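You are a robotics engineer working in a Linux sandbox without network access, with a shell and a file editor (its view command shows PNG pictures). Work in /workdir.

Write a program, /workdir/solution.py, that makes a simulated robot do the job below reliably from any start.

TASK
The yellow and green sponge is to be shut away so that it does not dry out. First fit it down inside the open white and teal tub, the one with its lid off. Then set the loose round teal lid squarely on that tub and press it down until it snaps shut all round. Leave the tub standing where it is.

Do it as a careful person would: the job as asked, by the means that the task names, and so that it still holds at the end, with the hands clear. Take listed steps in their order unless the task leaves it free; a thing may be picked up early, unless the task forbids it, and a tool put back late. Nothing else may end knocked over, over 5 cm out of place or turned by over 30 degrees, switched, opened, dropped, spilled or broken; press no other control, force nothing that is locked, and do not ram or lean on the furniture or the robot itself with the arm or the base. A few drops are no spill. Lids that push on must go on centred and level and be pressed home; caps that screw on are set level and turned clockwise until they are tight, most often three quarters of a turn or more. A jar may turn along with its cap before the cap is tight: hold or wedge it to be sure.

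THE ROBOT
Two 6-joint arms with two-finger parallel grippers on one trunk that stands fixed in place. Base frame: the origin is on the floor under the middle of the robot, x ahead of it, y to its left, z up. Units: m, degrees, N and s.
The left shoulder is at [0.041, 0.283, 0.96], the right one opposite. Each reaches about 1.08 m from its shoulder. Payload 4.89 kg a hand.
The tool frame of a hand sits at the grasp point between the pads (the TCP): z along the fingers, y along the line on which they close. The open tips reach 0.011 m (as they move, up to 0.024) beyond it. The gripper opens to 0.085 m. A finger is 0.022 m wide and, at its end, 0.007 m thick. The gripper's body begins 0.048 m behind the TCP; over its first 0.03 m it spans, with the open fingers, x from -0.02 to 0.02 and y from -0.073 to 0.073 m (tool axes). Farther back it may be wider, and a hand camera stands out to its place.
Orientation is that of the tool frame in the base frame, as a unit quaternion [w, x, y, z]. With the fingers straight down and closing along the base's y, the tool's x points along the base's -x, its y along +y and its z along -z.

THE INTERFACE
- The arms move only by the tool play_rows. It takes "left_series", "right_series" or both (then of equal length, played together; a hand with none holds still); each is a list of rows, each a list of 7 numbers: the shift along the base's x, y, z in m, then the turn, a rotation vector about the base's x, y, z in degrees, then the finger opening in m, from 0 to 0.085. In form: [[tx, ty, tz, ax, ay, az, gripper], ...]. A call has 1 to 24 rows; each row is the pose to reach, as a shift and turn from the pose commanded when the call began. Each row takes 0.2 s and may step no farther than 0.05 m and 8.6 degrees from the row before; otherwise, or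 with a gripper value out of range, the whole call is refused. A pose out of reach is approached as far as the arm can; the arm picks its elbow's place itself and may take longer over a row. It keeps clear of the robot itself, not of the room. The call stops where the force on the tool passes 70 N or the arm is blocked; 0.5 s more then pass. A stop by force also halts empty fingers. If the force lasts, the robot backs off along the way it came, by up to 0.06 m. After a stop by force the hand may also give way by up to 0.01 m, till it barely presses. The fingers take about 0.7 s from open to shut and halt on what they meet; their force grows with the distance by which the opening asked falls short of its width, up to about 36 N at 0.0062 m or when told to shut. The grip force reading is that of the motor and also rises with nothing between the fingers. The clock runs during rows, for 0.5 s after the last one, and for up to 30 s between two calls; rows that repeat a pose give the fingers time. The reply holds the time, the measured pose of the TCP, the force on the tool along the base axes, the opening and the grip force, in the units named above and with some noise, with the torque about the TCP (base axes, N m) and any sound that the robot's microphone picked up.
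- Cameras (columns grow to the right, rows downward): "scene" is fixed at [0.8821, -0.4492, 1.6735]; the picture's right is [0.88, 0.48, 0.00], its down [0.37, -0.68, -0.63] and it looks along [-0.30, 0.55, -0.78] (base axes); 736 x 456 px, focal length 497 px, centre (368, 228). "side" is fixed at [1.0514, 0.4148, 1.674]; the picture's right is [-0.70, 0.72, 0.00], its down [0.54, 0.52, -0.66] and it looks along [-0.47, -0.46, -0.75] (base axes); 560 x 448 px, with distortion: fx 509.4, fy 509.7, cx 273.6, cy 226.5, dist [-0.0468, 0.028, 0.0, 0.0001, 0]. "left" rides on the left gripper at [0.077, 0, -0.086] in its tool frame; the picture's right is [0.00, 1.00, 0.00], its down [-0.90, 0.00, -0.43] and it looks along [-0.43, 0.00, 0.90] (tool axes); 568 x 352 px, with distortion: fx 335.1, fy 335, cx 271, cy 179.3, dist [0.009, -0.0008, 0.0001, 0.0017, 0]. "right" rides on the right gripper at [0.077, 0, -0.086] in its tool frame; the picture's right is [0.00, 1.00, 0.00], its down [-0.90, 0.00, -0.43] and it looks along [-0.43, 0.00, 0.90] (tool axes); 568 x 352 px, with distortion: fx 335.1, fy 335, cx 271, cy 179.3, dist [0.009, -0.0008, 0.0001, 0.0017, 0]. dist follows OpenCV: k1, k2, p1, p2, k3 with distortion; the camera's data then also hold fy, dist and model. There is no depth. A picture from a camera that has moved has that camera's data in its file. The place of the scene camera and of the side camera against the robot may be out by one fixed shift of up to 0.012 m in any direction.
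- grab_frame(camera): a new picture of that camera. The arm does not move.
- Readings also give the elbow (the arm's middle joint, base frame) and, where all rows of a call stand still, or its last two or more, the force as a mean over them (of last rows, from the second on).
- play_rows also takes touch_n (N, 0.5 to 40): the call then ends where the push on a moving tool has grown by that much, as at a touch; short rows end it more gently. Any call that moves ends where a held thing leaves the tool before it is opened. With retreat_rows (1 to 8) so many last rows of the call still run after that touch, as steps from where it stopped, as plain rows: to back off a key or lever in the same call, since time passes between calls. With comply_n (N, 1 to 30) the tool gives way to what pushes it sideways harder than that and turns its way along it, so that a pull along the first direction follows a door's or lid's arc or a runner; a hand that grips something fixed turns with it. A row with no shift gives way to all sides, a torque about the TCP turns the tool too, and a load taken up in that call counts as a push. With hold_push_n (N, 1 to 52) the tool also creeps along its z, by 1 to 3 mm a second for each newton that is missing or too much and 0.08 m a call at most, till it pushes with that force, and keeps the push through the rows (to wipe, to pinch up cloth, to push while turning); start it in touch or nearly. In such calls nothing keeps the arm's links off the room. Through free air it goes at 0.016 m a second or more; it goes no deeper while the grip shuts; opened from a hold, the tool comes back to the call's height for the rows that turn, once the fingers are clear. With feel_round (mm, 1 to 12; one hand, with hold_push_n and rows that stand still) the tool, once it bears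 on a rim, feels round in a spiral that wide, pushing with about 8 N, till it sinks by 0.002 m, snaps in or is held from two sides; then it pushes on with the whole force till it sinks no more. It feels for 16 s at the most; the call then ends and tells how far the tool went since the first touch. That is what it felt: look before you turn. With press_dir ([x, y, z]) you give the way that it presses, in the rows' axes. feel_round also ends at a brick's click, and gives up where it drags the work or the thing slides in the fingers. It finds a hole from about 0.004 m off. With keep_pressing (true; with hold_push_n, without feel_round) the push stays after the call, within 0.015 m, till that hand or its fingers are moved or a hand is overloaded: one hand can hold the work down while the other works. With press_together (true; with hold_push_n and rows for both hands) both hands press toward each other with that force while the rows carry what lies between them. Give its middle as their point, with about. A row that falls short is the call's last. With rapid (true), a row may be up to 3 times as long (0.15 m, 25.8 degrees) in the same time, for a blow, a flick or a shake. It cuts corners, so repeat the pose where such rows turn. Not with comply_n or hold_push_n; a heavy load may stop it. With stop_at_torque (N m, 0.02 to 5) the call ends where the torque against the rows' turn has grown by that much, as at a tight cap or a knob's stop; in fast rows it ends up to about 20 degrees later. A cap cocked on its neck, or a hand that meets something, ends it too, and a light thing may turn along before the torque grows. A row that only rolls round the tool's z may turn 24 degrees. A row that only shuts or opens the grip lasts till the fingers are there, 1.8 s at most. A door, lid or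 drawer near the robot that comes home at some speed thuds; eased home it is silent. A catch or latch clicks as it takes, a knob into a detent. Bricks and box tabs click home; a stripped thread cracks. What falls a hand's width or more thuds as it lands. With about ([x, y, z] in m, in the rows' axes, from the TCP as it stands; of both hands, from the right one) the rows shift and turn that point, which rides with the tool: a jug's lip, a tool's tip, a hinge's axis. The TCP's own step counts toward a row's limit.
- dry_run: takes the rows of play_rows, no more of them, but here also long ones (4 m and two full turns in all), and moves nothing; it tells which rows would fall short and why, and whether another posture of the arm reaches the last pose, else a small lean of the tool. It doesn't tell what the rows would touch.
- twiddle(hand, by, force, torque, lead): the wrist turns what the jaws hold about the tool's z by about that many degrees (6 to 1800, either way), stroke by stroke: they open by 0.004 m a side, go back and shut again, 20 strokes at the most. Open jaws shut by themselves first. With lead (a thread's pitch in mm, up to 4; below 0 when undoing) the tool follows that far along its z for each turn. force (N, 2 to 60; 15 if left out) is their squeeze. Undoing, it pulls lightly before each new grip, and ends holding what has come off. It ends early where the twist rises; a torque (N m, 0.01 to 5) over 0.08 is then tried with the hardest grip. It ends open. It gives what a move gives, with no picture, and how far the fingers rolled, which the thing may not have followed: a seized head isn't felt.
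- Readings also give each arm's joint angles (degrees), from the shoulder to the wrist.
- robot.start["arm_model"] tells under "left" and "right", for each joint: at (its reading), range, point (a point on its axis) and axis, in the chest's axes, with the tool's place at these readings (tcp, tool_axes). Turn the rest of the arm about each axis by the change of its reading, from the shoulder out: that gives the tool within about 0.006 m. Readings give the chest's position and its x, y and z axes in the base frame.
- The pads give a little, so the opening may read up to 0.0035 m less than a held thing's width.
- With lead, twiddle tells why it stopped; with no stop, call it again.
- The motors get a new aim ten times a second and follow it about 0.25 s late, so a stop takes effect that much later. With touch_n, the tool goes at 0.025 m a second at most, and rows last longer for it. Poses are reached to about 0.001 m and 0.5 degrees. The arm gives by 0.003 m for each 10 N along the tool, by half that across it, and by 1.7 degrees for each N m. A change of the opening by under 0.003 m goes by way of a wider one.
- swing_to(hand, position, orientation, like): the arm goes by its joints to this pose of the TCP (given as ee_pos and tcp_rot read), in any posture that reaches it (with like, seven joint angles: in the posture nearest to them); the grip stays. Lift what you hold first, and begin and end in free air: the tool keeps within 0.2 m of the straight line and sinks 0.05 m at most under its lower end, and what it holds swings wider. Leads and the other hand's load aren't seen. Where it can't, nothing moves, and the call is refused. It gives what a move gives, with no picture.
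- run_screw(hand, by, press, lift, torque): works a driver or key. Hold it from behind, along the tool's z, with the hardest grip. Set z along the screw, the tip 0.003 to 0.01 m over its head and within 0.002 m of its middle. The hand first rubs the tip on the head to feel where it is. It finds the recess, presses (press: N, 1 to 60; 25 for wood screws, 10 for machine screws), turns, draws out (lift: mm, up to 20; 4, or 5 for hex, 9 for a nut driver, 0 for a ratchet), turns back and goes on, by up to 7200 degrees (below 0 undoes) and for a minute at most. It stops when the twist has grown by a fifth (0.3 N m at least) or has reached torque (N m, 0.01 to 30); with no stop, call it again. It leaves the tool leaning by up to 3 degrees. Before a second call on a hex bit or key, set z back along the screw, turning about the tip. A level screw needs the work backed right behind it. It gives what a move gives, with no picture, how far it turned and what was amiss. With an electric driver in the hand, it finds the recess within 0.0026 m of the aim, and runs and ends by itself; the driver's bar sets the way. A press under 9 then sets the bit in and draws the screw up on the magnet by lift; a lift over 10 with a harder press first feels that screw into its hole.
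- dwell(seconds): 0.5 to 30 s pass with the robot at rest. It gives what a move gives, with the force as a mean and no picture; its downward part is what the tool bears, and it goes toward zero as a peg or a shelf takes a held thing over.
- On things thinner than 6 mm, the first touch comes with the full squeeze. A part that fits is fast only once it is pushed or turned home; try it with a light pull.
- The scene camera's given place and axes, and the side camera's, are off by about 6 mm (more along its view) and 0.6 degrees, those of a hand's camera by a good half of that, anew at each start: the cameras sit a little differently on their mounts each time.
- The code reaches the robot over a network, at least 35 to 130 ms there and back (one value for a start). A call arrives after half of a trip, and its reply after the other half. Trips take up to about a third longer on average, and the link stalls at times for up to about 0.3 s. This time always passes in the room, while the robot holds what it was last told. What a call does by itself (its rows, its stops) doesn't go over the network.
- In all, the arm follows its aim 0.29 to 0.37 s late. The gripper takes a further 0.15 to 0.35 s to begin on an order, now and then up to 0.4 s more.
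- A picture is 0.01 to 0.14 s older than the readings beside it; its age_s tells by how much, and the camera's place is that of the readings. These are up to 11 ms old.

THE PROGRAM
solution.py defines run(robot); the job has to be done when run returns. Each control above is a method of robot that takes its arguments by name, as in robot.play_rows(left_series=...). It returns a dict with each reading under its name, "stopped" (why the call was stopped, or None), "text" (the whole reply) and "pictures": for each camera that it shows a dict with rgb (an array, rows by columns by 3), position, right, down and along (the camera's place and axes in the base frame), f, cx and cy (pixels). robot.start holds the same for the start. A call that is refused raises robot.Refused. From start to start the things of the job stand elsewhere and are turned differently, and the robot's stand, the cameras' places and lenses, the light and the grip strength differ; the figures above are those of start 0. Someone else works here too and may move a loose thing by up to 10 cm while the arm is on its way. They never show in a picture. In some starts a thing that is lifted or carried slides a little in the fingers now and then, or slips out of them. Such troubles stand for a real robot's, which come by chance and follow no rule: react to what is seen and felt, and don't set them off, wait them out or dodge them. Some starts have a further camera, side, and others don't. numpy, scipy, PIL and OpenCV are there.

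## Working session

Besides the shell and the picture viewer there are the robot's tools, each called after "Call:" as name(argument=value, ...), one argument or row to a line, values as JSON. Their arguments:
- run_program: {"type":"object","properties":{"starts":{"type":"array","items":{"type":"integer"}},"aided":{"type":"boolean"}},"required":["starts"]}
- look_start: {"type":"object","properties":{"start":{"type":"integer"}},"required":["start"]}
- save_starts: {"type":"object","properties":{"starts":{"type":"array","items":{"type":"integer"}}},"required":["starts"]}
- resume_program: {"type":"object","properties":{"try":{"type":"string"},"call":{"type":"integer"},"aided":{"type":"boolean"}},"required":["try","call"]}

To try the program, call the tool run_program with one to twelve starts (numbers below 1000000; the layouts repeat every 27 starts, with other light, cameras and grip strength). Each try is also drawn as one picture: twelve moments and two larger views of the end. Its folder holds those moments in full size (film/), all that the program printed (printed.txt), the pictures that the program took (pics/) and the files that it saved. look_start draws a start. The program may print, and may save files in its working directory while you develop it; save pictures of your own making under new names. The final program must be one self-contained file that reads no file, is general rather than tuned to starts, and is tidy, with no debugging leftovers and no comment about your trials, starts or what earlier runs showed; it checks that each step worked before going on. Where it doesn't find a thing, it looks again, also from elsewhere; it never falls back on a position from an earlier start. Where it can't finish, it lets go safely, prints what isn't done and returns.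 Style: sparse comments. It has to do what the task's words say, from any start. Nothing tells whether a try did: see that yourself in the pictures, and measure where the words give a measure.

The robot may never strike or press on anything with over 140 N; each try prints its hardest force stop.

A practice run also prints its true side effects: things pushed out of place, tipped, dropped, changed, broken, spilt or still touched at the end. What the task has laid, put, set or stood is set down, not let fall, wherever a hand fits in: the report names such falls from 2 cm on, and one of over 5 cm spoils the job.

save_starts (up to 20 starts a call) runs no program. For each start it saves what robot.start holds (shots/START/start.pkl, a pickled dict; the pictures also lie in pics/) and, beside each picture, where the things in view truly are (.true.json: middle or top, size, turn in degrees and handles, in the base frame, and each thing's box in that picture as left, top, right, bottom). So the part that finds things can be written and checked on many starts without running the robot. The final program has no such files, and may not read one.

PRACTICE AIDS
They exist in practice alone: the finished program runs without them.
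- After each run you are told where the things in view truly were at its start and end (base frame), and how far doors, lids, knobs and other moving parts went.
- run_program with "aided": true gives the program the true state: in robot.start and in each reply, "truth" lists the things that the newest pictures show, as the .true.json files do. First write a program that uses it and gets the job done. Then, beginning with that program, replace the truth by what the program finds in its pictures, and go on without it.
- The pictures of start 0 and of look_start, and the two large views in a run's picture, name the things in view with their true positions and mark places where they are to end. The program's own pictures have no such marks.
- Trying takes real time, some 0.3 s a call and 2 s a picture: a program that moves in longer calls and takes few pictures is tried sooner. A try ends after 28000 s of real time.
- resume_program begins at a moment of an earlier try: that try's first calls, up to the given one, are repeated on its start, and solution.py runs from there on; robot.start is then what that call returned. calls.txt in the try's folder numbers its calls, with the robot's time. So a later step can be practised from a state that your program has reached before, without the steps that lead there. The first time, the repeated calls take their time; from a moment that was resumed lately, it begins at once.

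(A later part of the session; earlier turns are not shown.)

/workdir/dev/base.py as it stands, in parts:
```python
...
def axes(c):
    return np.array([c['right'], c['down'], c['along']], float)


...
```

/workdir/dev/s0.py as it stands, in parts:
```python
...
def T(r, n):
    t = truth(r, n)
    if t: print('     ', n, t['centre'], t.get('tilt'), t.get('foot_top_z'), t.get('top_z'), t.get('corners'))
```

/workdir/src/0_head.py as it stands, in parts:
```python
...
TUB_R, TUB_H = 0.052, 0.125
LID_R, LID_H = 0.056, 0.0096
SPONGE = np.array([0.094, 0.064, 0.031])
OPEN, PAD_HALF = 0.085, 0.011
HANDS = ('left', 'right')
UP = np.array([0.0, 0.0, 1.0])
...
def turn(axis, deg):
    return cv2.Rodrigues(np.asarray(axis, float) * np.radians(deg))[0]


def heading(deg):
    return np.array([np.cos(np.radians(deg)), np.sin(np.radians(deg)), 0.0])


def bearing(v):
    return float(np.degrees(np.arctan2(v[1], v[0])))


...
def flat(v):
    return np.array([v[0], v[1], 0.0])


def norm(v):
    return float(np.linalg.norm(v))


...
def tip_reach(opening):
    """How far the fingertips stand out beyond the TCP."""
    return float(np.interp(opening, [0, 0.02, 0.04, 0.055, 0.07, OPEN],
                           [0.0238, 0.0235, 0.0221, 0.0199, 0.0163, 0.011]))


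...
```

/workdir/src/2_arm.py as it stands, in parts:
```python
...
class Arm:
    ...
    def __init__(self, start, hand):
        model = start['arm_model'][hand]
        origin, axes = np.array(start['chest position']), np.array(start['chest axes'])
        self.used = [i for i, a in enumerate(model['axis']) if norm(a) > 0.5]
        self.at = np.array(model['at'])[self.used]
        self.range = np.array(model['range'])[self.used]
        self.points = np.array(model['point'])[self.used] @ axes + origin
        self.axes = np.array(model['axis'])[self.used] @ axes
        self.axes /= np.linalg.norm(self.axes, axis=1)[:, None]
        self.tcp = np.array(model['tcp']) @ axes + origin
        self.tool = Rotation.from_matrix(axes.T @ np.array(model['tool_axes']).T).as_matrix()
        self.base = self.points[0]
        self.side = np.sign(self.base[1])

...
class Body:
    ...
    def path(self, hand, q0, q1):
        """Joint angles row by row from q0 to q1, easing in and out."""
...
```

```bash
cd /workdir; cat > src/1_see.py <<'EOF'

# ---------------------------------------------------------------- seeing

CAMERA_AT = np.array([0.077, 0.0, -0.086])
CAMERA_ALONG = np.array([-0.43, 0.0, 0.903])
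CELL = 0.003
GRID_X, GRID_Y = np.meshgrid(np.arange(0.45, 1.25, CELL), np.arange(-0.75, 0.7, CELL), indexing='ij')


class View:
    """One picture with its camera and colour maps."""

    def __init__(self, picture):
        self.position = np.array(picture['position'], float)
        self.axes = np.array([picture[k] for k in ('right', 'down', 'along')], float)
        self.focal = np.array([picture['f'], picture.get('fy', picture['f'])])
        self.centre = np.array([picture['cx'], picture['cy']])
        self.dist = np.array(picture.get('dist', np.zeros(5)), float)
        rgb = np.asarray(picture['rgb'], np.float32)
        usable = (rgb.max(2) < 245) & (rgb.min(2) > 35) & (rgb.min(2) > 0.6 * rgb.max(2))
        if usable.any():
            rgb = rgb / np.median(rgb[usable] / rgb[usable][:, 1:2], axis=0)
        r, g, b = cv2.GaussianBlur(rgb, (0, 0), 0.7).transpose(2, 0, 1)
        self.grey = np.log(rgb.mean(2) + 10)
        self.red = np.log(rgb[..., 0] + 20)
        self.teal = np.clip((np.minimum(g, b) - r - 1.2 * np.abs(g - b)) / (g + 12), 0, 1)
        self.green = (g - np.maximum(r, b)) / (g + 12)
        self.yellow = (np.minimum(r, g) - b - np.abs(r - g)) / (g + 12)
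        self.clear = np.ones(g.shape, np.float32)

    def project(self, points):
        q = (np.asarray(points) - self.position) @ self.axes.T
        depth = np.maximum(q[..., 2], 1e-3)
        x, y = np.clip(q[..., 0] / depth, -2, 2), np.clip(q[..., 1] / depth, -2, 2)
        k1, k2, p1, p2, k3 = self.dist
        r2 = x * x + y * y
        k = 1 + r2 * (k1 + r2 * (k2 + r2 * k3))
        xy = np.stack([x * k + 2 * p1 * x * y + p2 * (r2 + 2 * x * x),
                       y * k + 2 * p2 * x * y + p1 * (r2 + 2 * y * y)], -1)
        return np.where(q[..., 2:] > 1e-3, xy * self.focal + self.centre, -1e4)

    def sample(self, image, uv):
        return map_coordinates(image, np.moveaxis(uv, -1, 0)[::-1], order=1)

    def from_above(self, images, z):
        """The images and the valid area, laid onto the level z of the worktop grid."""
        uv = self.project(np.stack([GRID_X, GRID_Y, np.full_like(GRID_X, z)], -1)).astype(np.float32)
        laid = [cv2.remap(im, uv, None, cv2.INTER_LINEAR) for im in [*images, self.clear]]
        valid = cv2.erode((laid[-1] > 0.99).astype(np.float32), np.ones((5, 5)))
        return [im * valid for im in laid[:-1]] + [valid]

    def hide_fingers(self, p, R, opening):
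        h, tip = opening / 2, tip_reach(opening) + 0.001
        for s in (1, -1):
            corners = [(x, s * y, z) for x in (-0.013, 0.014) for y, z in
                       ((h - 0.001, tip), (h + 0.012, tip), (h - 0.001, -0.05), (h + 0.018, -0.02), (h + 0.06, -0.05))]
            self.hide(p + np.array(corners) @ R.T)

    def hide(self, points):
        cv2.fillConvexPoly(self.clear, cv2.convexHull(self.project(points).astype(np.int32)), 0)


def camera_offset(view, p, R):
    """The hand camera's true place less its given one (tool axes), from the edges of the open fingers."""
    h, tip, root = OPEN / 2, tip_reach(OPEN), -0.0265
    edges = []
    for s in (1, -1):
        # Each edge: its two ends, and the side on which the picture is brighter.
        edges += [((0.011, s * (h + 0.0013), tip - 0.004), (0.011, s * (h + 0.0013), root + 0.003), (0, s, 0)),
                  ((0.011, s * (h + 0.0065), tip - 0.012), (0.011, s * (h + 0.0065), root + 0.003), (0, -s, 0)),
                  ((0.008, s * h, tip), (-0.008, s * h, tip), (0, 0, 1)),
                  ((-0.011, s * h, tip - 0.004), (-0.011, s * h, tip - 0.022), (0, -s, 0)),
                  ((0.011, s * (h + 0.0023), root), (0.011, s * (h + 0.0055), root), (0, 0, 1))]
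    a, b, bright = np.repeat(np.array(edges), 10, axis=0).transpose(1, 0, 2) @ R.T
    points = p + a + (b - a) * np.tile(np.linspace(0, 1, 10), len(edges))[:, None]
    uv = view.project(points)
    normal = (view.project(points + 0.01 * (b - a)) - uv)[:, ::-1] * [1, -1]
    normal *= np.sign(((view.project(points + 0.001 * bright) - uv) * normal).sum(1))[:, None]
    normal /= np.linalg.norm(normal, axis=1)[:, None]
    best = np.zeros(3)
    for count, step, blur in ((9, 0.0015, 2.0), (3, 0.0006, 2.0), (3, 0.0003, 0.8), (3, 0.0001, 0.8)):
        smooth = cv2.GaussianBlur(view.grey, (0, 0), blur)
        tries = best + step * np.array(list(itertools.product(range(-count, count + 1), repeat=3)))
        uv = view.project(points - (tries @ R.T)[:, None])
        slope = (view.sample(smooth, uv + 0.5 * normal) - view.sample(smooth, uv - 0.5 * normal)) * blur
        score = np.tanh(slope / 0.2).mean(1)
        best = tries[score.argmax()]
    return best, float(score.max())


def ring(inner, outer):
    n = int(outer / CELL) + 1
    x, y = np.mgrid[-n:n + 1, -n:n + 1] * CELL
    r = np.hypot(x, y)
    weight = np.clip(np.minimum(r - inner, outer - r) / CELL + 0.5, 0, 1)
    return (weight / weight.sum()).astype(np.float32), np.arctan2(y, x).astype(np.float32)


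def agree(scores):
    """The sum of the views' score maps, allowing for their cameras being a little off."""
    return sum(cv2.GaussianBlur(cv2.dilate(s, np.ones((5, 5))), (0, 0), 1.5) + 0.2 * s for s in scores)


def peaks(score, z, count=3):
    score, found = score.copy(), []
    for _ in range(count):
        i = np.unravel_index(score.argmax(), score.shape)
        found.append((float(score[i]), np.array([GRID_X[i], GRID_Y[i], z])))
        score[np.hypot(GRID_X - GRID_X[i], GRID_Y - GRID_Y[i]) < 0.05] = -np.inf
    return found


def spot_lid(views, z):
    """Likely places, with scores, of a teal ring of the lid's size at the level z."""
    scores = []
    for view in views:
        teal = view.from_above([np.minimum(view.teal / 0.25, 1)], z)[0]
        scores.append(cv2.filter2D(teal, -1, ring(0.04, 0.055)[0]) - cv2.filter2D(teal, -1, ring(0.063, 0.075)[0]))
    return peaks(agree(scores), z)


def spot_tub(views, z):
    """Likely places, with scores, of a colourless round rim of the tub's size at the level z."""
    weight, angle = ring(TUB_R - 0.0035, TUB_R + 0.0015)
    scores = []
    for view in views:
        grey, teal, valid = view.from_above([view.grey, np.minimum(view.teal / 0.25, 1)], z)
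        inner = cv2.erode(valid, np.ones((3, 3)))
        gx, gy = cv2.Sobel(grey, -1, 0, 1) / 8 * inner, cv2.Sobel(grey, -1, 1, 0) / 8 * inner
        power = gx * gx + gy * gy + 0.03 ** 2
        scores.append(cv2.filter2D((gx * gx - gy * gy) / power, -1, weight * np.cos(2 * angle))
                      + cv2.filter2D(2 * gx * gy / power, -1, weight * np.sin(2 * angle))
                      - cv2.filter2D(teal, -1, ring(0, TUB_R)[0]))
    return peaks(agree(scores), z)


def spot_sponge(views, z):
    """Likely places, with scores, of a green and yellow patch of the sponge's size."""
    scores = []
    for view in views:
        mask = view.from_above([sponge_colours(view).max(0)], z)[0]
        scores.append(cv2.filter2D(mask, -1, ring(0, 0.035)[0]) - cv2.filter2D(mask, -1, ring(0.08, 0.1)[0]))
    return peaks(agree(scores), z)


def spot_edge(views, z, behind):
    """The worktop's front edge, as a point near the thing behind it and the direction into the worktop."""
    back, aside = np.meshgrid(np.arange(0.0, 0.4, 0.002), np.arange(-0.5, 0.3, 0.01), indexing='ij')
    best = (-1.0, None, None)
    for angle in np.arange(-20, 20.1, 0.5):
        points = np.r_[behind[:2], z] - back[..., None] * heading(angle) + aside[..., None] * heading(angle + 90)
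        total = 0
        for view in views:
            uv = view.project(points)
            grey, valid = view.sample(view.grey, uv), view.sample(view.clear, uv) > 0.99
            step = np.tanh((grey[2:] - grey[:-2]) / 0.12) * (valid[2:] & valid[:-2])
            line = np.abs(step.mean(1)).astype(np.float32)[:, None]
            total = total + cv2.dilate(line, np.ones((9, 1))) + 0.5 * line
        if total.max() > best[0]:
            best = (total.max(), np.r_[behind[:2], z] - back[total.argmax() + 1, 0] * heading(angle), heading(angle))
    return best[1:]


def circle(centre, radius, R=np.eye(3), count=72):
    a = np.linspace(0, 2 * np.pi, count, endpoint=False)
    return centre + (np.c_[np.cos(a), np.sin(a), 0 * a] * np.reshape(radius, (-1, 1))) @ R.T


def fit_outlines(view, outlines, x0, spread, searches):
    """Fit closed outlines to picture edges. outlines(x) lists (points, image, sign of the outward step, least step).

    Returns the parameters and, for each outline, the share of it that lies on an edge.
    """
    x = np.array(x0, float)
    for search in searches:
        offsets = np.arange(-search - 1, search + 1.01, 0.5)
        marks, normals, strong = [], [], []
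        for points, image, sign, least in outlines(x):
            uv = view.project(points)
            normal = (np.roll(uv, -1, 0) - np.roll(uv, 1, 0))[:, ::-1] * [1, -1]
            normal *= np.sign(((uv - uv.mean(0)) * normal).sum()) / (np.linalg.norm(normal, axis=1)[:, None] + 1e-9)
            across = uv[:, None] + offsets[:, None] * normal[:, None]
            along = normal[:, None, ::-1] * [1, -1]
            profile = sum(view.sample(image, across + k * along) for k in (-1.2, 0, 1.2)) / 3
            seen = view.sample(view.clear, across) > 0.99
            step = (profile[:, 4:] - profile[:, :-4]) * (seen[:, 4:] & seen[:, :-4])
            step = np.maximum(step * sign, 0) if sign else np.abs(step)
            at = offsets[2:-2]
            top = (step * (1 - 0.5 * (at / search) ** 2)).argmax(1)
            near = step ** 2 * (np.abs(at - at[top][:, None]) <= 1.01) + 1e-12
            marks.append(uv + normal * ((near * at).sum(1) / near.sum(1))[:, None])
            normals.append(normal)
            strong.append(step[np.arange(len(top)), top] > least)
        marks, normals, strong = np.vstack(marks), np.vstack(normals), np.concatenate(strong)

        def misses(x):
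            uv = view.project(np.vstack([o[0] for o in outlines(x)]))
            return np.r_[((uv - marks) * normals).sum(1) * strong, (x - x0) / spread]

        x = least_squares(misses, x, x_scale=spread, loss='cauchy', f_scale=max(search / 6, 0.5), max_nfev=15).x
    hits = strong & (np.abs(misses(x)[:len(strong)]) < 1.3)
    return x, hits.reshape(len(outlines(x)), -1).mean(1)


def facing(view, centre, count=72):
    """For each point of a level circle, whether it is on the camera's side."""
    return circle(0, 1.0, count=count) @ flat(view.position - centre) > 0


def fit_rim(view, guess, z_spread=0.004):
    """The middle of the tub's rim, and the share of the rim that was seen."""
    toward = circle(0, 1.0) @ flat(view.position - guess)
    radius = np.where(toward > TUB_R, RIM_INNER, RIM_OUTER)
    fits = [fit_outlines(view, lambda x: [(circle(x, radius), view.grey, 0, 0.04)], guess + [dx, dy, 0],
                         np.array([0.05, 0.05, z_spread]), (10, 5, 2.5, 2.5))
            for dx, dy in ((0, 0), (0.007, 0), (-0.007, 0), (0, 0.007), (0, -0.007))]
    x, share = max(fits, key=lambda f: f[1][0])
    return x, float(share[0])


def fit_lid(view, guess, z_spread=0.004, tilt_spread=1.0):
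    """The lid's middle and its normal, and the shares of its outline and of its label's that were seen."""
    near = circle(0, 1.0) @ flat(view.position - guess) > LID_R

    def outlines(x):
        R = turn([x[3], x[4], 0], 1)
        outer = circle(x[:3], np.where(near, LID_FOOT_R, LID_TOP_R), R) + np.where(near, -1, 1)[:, None] * R[:, 2] * LID_H / 2
        return [(outer, view.teal, -1, 0.04), (circle(x[:3] + R[:, 2] * LABEL_Z, LABEL_R, R), view.red, -1, 0.12)]

    x, shares = fit_outlines(view, outlines, np.r_[guess, 0, 0],
                             np.array([0.05, 0.05, z_spread, tilt_spread, tilt_spread]), (18, 12, 6, 3, 2.5))
    return x[:3], turn([x[3], x[4], 0], 1)[:, 2], shares


def sponge_colours(view):
    green = np.clip((view.green - 0.1) / 0.08, 0, 1)
    return np.array([green, np.clip((view.yellow - 0.24) / 0.08, 0, 1) * (1 - green)])


def sponge_layers():
    """Corner points of the green and of the yellow layer."""
    x, y, z = SPONGE / 2
    outline = [(sx * (x - a), sy * (y - b)) for sx in (1, -1) for sy in (1, -1) for a, b in ((0, 0.006), (0.006, 0))]
    return [np.array([(*o, h) for o in outline for h in heights]) for heights in ((z - 0.007, z), (-z, z - 0.007))]


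def fit_sponge(view, guess, table):
    """The resting sponge's middle and axes, and how well its shape explains the colours."""
    corner = view.project(guess)
    half = int(0.1 * view.focal[0] / norm(guess - view.position))
    scale = min(1.0, 70 / half)
    crop = np.array([[scale, 0, scale * (half - corner[0])], [0, scale, scale * (half - corner[1])]])
    size = (int(2 * half * scale),) * 2
    green, yellow, clear = [cv2.warpAffine(im, crop, size) for im in (*sponge_colours(view), view.clear)]
    green, yellow, layers = green * clear, yellow * clear, sponge_layers()

    def placed(x, rest):
        frame = turn(UP, 1000 * x[2]) @ rest
        return np.array([x[0], x[1], table + np.abs(frame[2]) @ SPONGE / 2]), frame

    def mismatch(x, rest):
        centre, frame = placed(x, rest)
        drawn = np.zeros((2, *size), np.uint8)
        front = int((view.position - centre) @ frame[:, 2] < layers[0][0, 2])
        for i in (0, 1):
            uv = view.project(centre + layers[i] @ frame.T) * scale + crop[:, 2]
            cv2.fillConvexPoly(drawn[i], cv2.convexHull((uv * 16).astype(np.int32)), 255, cv2.LINE_AA, 4)
        drawn = drawn.astype(np.float32) / 255 * clear
        drawn[1 - front] *= 1 - drawn[front]
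        common = (drawn[0] * green + drawn[1] * yellow).sum()
        return 1 - common / (drawn.sum() + green.sum() + yellow.sum() - common + 1e-6)

    fits = []
    for rest, span in ((np.eye(3), 180), (turn([1, 0, 0], 180), 180), (turn([1, 0, 0], 90), 360), (turn([0, 1, 0], 90), 360)):
        x = min((np.r_[guess[:2], yaw / 1000] for yaw in range(0, span, 15)), key=lambda x: mismatch(x, rest))
        for step in (0.012, 0.004):
            fit = minimize(mismatch, x, args=(rest,), method='Nelder-Mead', options=dict(
                initial_simplex=x + step * np.r_[np.zeros((1, 3)), np.eye(3)], xatol=2e-4, fatol=1e-3))
            x = fit.x
        fits.append((1 - fit.fun, *placed(x, rest)))
        if fits[-1][0] > 0.85:
            break
    match, centre, frame = max(fits, key=lambda f: f[0])
    return centre, frame, float(match)

EOF
sed -i 's/^SPONGE = .*/SPONGE = np.array([0.094, 0.064, 0.031])\nRIM_INNER, RIM_OUTER = 0.0505, 0.052\nLID_TOP_R, LID_FOOT_R, LABEL_R, LABEL_Z = 0.055, 0.056, 0.039, 0.003/' src/0_head.py
cat > dev/lib.py <<'EOF'
import pickle, json, time, glob, os, sys
for f in ('0_head','1_see','2_arm','3_plan','dev_log'): exec(open(f'/workdir/src/{f}.py').read())
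np.set_printoptions(precision=4,suppress=True,linewidth=170)
def load(path):
    c=json.load(open(path.replace('.png','.json'))); c['rgb']=cv2.imread(path)[...,::-1]; return c
def tool_of(v):
    M=np.array([[0,1,0],[-0.9029,0,-0.4299],[-0.4299,0,0.9029]])
    R=v.axes.T@M
    return v.position-R@CAMERA_AT,R
def handview(path,off=None,w=OPEN):
    v=View(load(path)); p,R=tool_of(v)
    if off is None: off=camera_offset(v,p,R)[0]
    v.position=v.position+R@off; v.hide_fingers(p,R,w); v.off=off; v.bgr=cv2.imread(path)
    return v
EOF
cat > dev/t5.py <<'EOF'
exec(open('dev/lib.py').read())
P='runs/003_start0/pics/'
for f in ('000_left','003_left','006_left','008_left','000_right','029_right','031_right','034_right','042_right'):
    v=View(load(P+f+'.png')); print(f,camera_offset(v,*tool_of(v)))
for f in ('003_left','006_left','008_left','029_right','034_right'):
    v=handview(P+f+'.png'); t0=time.time(); print(f,fit_lid(v,np.array([0.822,0.197,0.863]),0.05,5),time.time()-t0)
for f in ('029_right','031_right','034_right'):
    v=handview(P+f+'.png'); t0=time.time(); print(f,fit_rim(v,np.array([0.738,0.0,0.983]),0.05),time.time()-t0)
for f in (P+'042_right','runs/004_start0/pics/005_right',P+'029_right'):
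    v=handview(f+'.png'); t0=time.time(); c,fr,m=fit_sponge(v,np.array([0.86,-0.09,0.874]),0.858); print(f,c,bearing(fr[:,0]),fr[2],m,time.time()-t0)
EDGE=[.68,.695,.73,.725,.675,.675,.755,.69,.69,.665,.74,.73,.615,.615,.75,.635,.64,.62,.635,.675,.68,.7,.675,.685,.665,.615,.66]
for s in range(40):
    th={t['name']:t for t in json.load(open(f'shots/{s}/pics/000_scene.true.json'))['things']}
    vs=[View(load(f'shots/{s}/pics/000_scene.png'))]+[handview(f'shots/{s}/pics/000_{h}.png') for h in HANDS]
    t0=time.time()
    zs=np.arange(0.7,1.02,0.02); sc=[spot_lid(vs,z)[0][0] for z in zs]; t1=time.time()
    L=spot_lid(vs,0.863); Tb=spot_tub(vs,0.983); S=spot_sponge(vs,0.88); e=spot_edge(vs,0.858,L[0][1])
    print(s,'z %.2f'%zs[np.argmax(sc)],'lid',L[0][1][:2],'%.2f %.2f'%(L[0][0],L[1][0]),'tub',(Tb[0][1]-th['stain powder tub']['centre'])[:2],'%.2f %.2f'%(Tb[0][0],Tb[1][0]),'sp',(S[0][1]-th['sponge']['centre'])[:2],'%.2f %.2f'%(S[0][0],S[1][0]),'edge %.3f %.1f'%(e[0][0]-EDGE[s%27],bearing(e[1])),'%.1f %.1f'%(t1-t0,time.time()-t1))
EOF
python3 dev/t5.py
```

```text
000_left (array([-0.0011,  0.0005,  0.003 ]), 0.7097383737564087)
003_left (array([-0.0011,  0.0005,  0.003 ]), 0.802651047706604)
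006_left (array([-0.0011,  0.0005,  0.003 ]), 0.8072830438613892)
008_left (array([-0.0011,  0.0005,  0.003 ]), 0.8459131717681885)
000_right (array([-0.0062, -0.0002,  0.0048]), 0.8378402590751648)
029_right (array([-0.0062, -0.0002,  0.0048]), 0.7534950375556946)
031_right (array([-0.0062, -0.0002,  0.0048]), 0.7840331792831421)
034_right (array([-0.0062, -0.0002,  0.0048]), 0.7662562727928162)
042_right (array([-0.006 , -0.0002,  0.0045]), 0.8060176372528076)
003_left (array([0.8206, 0.1989, 0.8617]), array([0.0027, 0.0008, 1.    ]), array([0.9722, 1.    ])) 0.052191972732543945
006_left (array([0.8213, 0.1993, 0.8605]), array([-0.0124,  0.0023,  0.9999]), array([0.8472, 0.3889])) 0.049640655517578125
008_left (array([0.8227, 0.1991, 0.8613]), array([0.0088, 0.0021, 1.    ]), array([0.875, 0.5  ])) 0.0494389533996582
029_right (array([0.8194, 0.2037, 0.8591]), array([-0.036 ,  0.0193,  0.9992]), array([0.8056, 0.7083])) 0.0652153491973877
034_right (array([0.8265, 0.2159, 0.8442]), array([ 0.0111, -0.0792,  0.9968]), array([0.4306, 0.5694])) 0.04234147071838379
029_right (array([0.7346, 0.0044, 0.982 ]), 0.9583333333333334) 0.10720968246459961
031_right (array([0.7345, 0.0044, 0.9815]), 1.0) 0.10693073272705078
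034_right (array([0.735 , 0.0042, 0.9817]), 0.9583333333333334) 0.11750364303588867
runs/003_start0/pics/042_right [ 0.868  -0.0937  0.8735] 92.4528139823875 [0. 0. 1.] 0.9223029017448425 0.022613525390625
runs/004_start0/pics/005_right [ 0.8674 -0.0931  0.8735] 91.636225379813 [0. 0. 1.] 0.9375053644180298 0.023082971572875977
runs/003_start0/pics/029_right [ 0.8678 -0.0943  0.8735] 92.3872982440389 [0. 0. 1.] 0.8788356184959412 0.02554488182067871
0 z 0.86 lid [0.822 0.201] 2.31 0.66 tub [ 0.003 -0.001] 1.24 0.55 sp [0.005 0.001] 2.36 1.36 edge 0.004 0.0 1.2 1.0
1 z 0.86 lid [0.825 0.195] 1.39 0.78 tub [ 0.016 -0.012] 0.62 0.57 sp [ 0.004 -0.011] 2.25 1.28 edge -0.002 -0.5 1.3 1.0
2 z 0.86 lid [0.87  0.255] 1.57 0.66 tub [0.005 0.014] 0.89 0.58 sp [-0.021  0.001] 1.49 1.05 edge -0.214 0.5 1.2 0.9
3 z 0.88 lid [0.867 0.198] 2.12 0.53 tub [-0.006 -0.004] 0.86 0.70 sp [0.001 0.   ] 2.35 1.49 edge -0.004 0.5 1.2 0.7
4 z 0.86 lid [0.819 0.192] 2.63 0.76 tub [-0.003 -0.017] 0.88 0.55 sp [-0.009 -0.011] 2.35 1.25 edge 0.004 0.0 1.0 0.7
5 z 0.86 lid [0.813 0.192] 2.08 0.40 tub [-0.01  -0.008] 1.12 0.74 sp [-0.004 -0.019] 2.26 1.46 edge -0.002 0.0 1.1 0.8
6 z 0.86 lid [0.885 0.195] 1.71 0.63 tub [ 0.023 -0.001] 0.97 0.55 sp [0.012 0.008] 2.28 1.43 edge 0.004 -1.0 1.0 0.8
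7 z 0.86 lid [0.825 0.252] 1.80 0.56 tub [0.007 0.007] 1.33 0.63 sp [-0.018  0.006] 1.52 0.89 edge -0.013 0.0 1.1 0.7
8 z 0.86 lid [0.831 0.21 ] 1.89 0.53 tub [0.014 0.018] 0.94 0.64 sp [0.007 0.015] 2.35 1.42 edge -0.003 0.0 1.1 0.8
9 z 0.88 lid [0.816 0.252] 1.98 0.80 tub [-0.19 -0.26] 0.89 0.82 sp [-0.003 -0.003] 2.37 1.41 edge -0.203 0.5 1.1 0.7
10 z 0.86 lid [0.873 0.147] 2.02 0.85 tub [ 0.009 -0.002] 0.91 0.59 sp [0.004 0.003] 1.83 0.95 edge 0.003 -1.0 1.1 0.7
11 z 0.86 lid [0.87  0.195] 1.75 0.38 tub [ 0.002 -0.018] 0.82 0.74 sp [-0.007 -0.003] 2.39 1.57 edge -0.002 0.5 1.0 0.7
12 z 0.88 lid [0.765 0.252] 1.63 0.39 tub [-0.001  0.   ] 1.31 0.74 sp [-0.01   0.003] 3.53 1.91 edge 0.012 0.0 1.0 0.8
13 z 0.88 lid [0.759 0.204] 1.71 0.61 tub [-0.018  0.002] 1.76 0.70 sp [-0.007  0.002] 2.34 1.38 edge -0.008 0.0 1.0 0.7
14 z 0.86 lid [0.879 0.252] 1.84 0.53 tub [0.02  0.007] 0.86 0.58 sp [0.008 0.005] 2.35 1.24 edge -0.227 0.0 1.0 0.7
15 z 0.86 lid [0.771 0.204] 1.78 0.45 tub [-0.001  0.008] 1.17 0.61 sp [-0.001  0.006] 2.32 1.20 edge -0.028 0.0 1.0 0.7
16 z 0.86 lid [0.774 0.249] 2.01 0.41 tub [0.011 0.006] 0.85 0.67 sp [0.001 0.008] 2.38 1.55 edge -0.004 -0.5 1.0 0.6
17 z 0.86 lid [0.765 0.159] 2.19 0.32 tub [-0.006  0.002] 1.16 0.73 sp [-0.005  0.002] 2.37 1.35 edge 0.007 -0.5 1.0 0.7
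18 z 0.86 lid [0.774 0.252] 1.76 0.59 tub [0.001 0.006] 0.75 0.54 sp [-0.016  0.003] 2.84 1.65 edge -0.001 -0.5 1.0 0.8
19 z 0.86 lid [0.819 0.192] 1.95 0.35 tub [-0.006 -0.011] 0.96 0.56 sp [-0.007 -0.012] 2.34 1.50 edge 0.006 0.0 1.0 0.8
20 z 0.86 lid [0.816 0.204] 1.84 0.56 tub [-0.004  0.011] 1.08 0.56 sp [-0.002 -0.002] 2.26 1.17 edge -0.002 0.0 1.0 0.8
21 z 0.86 lid [0.825 0.198] 1.59 0.51 tub [-0.006  0.   ] 1.27 0.68 sp [0.009 0.005] 1.74 1.06 edge -0.239 0.0 1.1 0.7
22 z 0.88 lid [0.819 0.207] 1.98 0.39 tub [-0.006  0.017] 0.75 0.54 sp [-0.003  0.009] 2.33 1.42 edge 0.004 -0.5 1.0 0.7
23 z 0.86 lid [0.825 0.252] 1.72 0.68 tub [0.006 0.009] 1.01 0.55 sp [-0.002  0.001] 2.32 1.25 edge 0.000 0.0 1.1 0.7
24 z 0.86 lid [0.813 0.252] 2.16 0.45 tub [-0.013  0.003] 1.30 0.61 sp [-0.008  0.   ] 2.37 1.35 edge -0.168 0.0 1.0 0.6
25 z 0.88 lid [0.762 0.249] 2.24 0.55 tub [-0.011  0.   ] 1.10 0.70 sp [-0.01  -0.002] 2.37 1.29 edge 0.003 -0.5 1.0 0.7
26 z 0.88 lid [0.813 0.189] 1.97 0.52 tub [-0.01  -0.022] 1.11 0.91 sp [ 0.008 -0.007] 1.80 1.21 edge -0.115 -0.5 1.0 0.5
27 z 0.86 lid [0.819 0.192] 2.06 0.47 tub [ 0.    -0.004] 1.02 0.53 sp [ 0.002 -0.014] 2.33 1.08 edge 0.003 0.0 1.1 0.6
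28 z 0.88 lid [0.813 0.201] 1.62 0.63 tub [-0.014 -0.003] 0.77 0.59 sp [-0.014  0.004] 2.34 1.38 edge -0.194 0.0 1.0 0.6
29 z 0.86 lid [0.87  0.249] 1.61 0.91 tub [ 0.011 -0.004] 0.90 0.57 sp [-0.006 -0.011] 1.18 0.94 edge 0.002 -0.5 1.0 0.6
30 z 0.88 lid [0.864 0.207] 2.11 0.23 tub [-0.012  0.011] 0.83 0.66 sp [-0.008  0.   ] 2.35 1.47 edge -0.017 0.0 1.0 0.7
31 z 0.88 lid [0.81  0.189] 1.94 0.56 tub [-0.012 -0.014] 1.04 0.58 sp [-0.015 -0.011] 2.35 1.23 edge -0.015 0.5 1.0 0.7
32 z 0.86 lid [0.828 0.198] 1.80 0.50 tub [0.017 0.001] 0.91 0.59 sp [0.008 0.017] 2.37 1.75 edge 0.005 0.0 1.0 0.8
33 z 0.86 lid [0.867 0.195] 2.40 0.61 tub [-0.004 -0.004] 0.94 0.57 sp [-0.003 -0.013] 2.36 1.39 edge -0.028 0.0 1.0 0.5
34 z 0.86 lid [0.813 0.243] 2.27 0.60 tub [-0.008 -0.005] 1.41 0.59 sp [-0.006  0.   ] 2.35 1.30 edge -0.017 0.0 0.9 0.6
35 z 0.86 lid [0.822 0.198] 1.77 0.83 tub [ 0.011 -0.003] 0.90 0.70 sp [0.007 0.003] 2.37 1.25 edge -0.234 0.5 0.9 0.6
36 z 0.88 lid [0.822 0.24 ] 1.94 0.84 tub [-0.004 -0.014] 0.88 0.51 sp [-0.003 -0.009] 2.33 1.39 edge -0.191 -0.5 0.9 0.6
37 z 0.86 lid [0.87 0.15] 2.24 0.90 tub [-0.003  0.007] 0.92 0.64 sp [0.016 0.009] 1.30 0.90 edge -0.012 0.5 0.9 0.6
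38 z 0.88 lid [0.87  0.204] 1.92 0.34 tub [-0.01  0.  ] 0.95 0.56 sp [-0.01  0.  ] 2.33 1.21 edge -0.006 0.5 0.9 0.6
39 z 0.88 lid [0.768 0.249] 1.70 0.63 tub [-0.004  0.   ] 1.17 0.60 sp [-0.013  0.009] 3.42 2.28 edge 0.019 0.0 0.9 0.5
```

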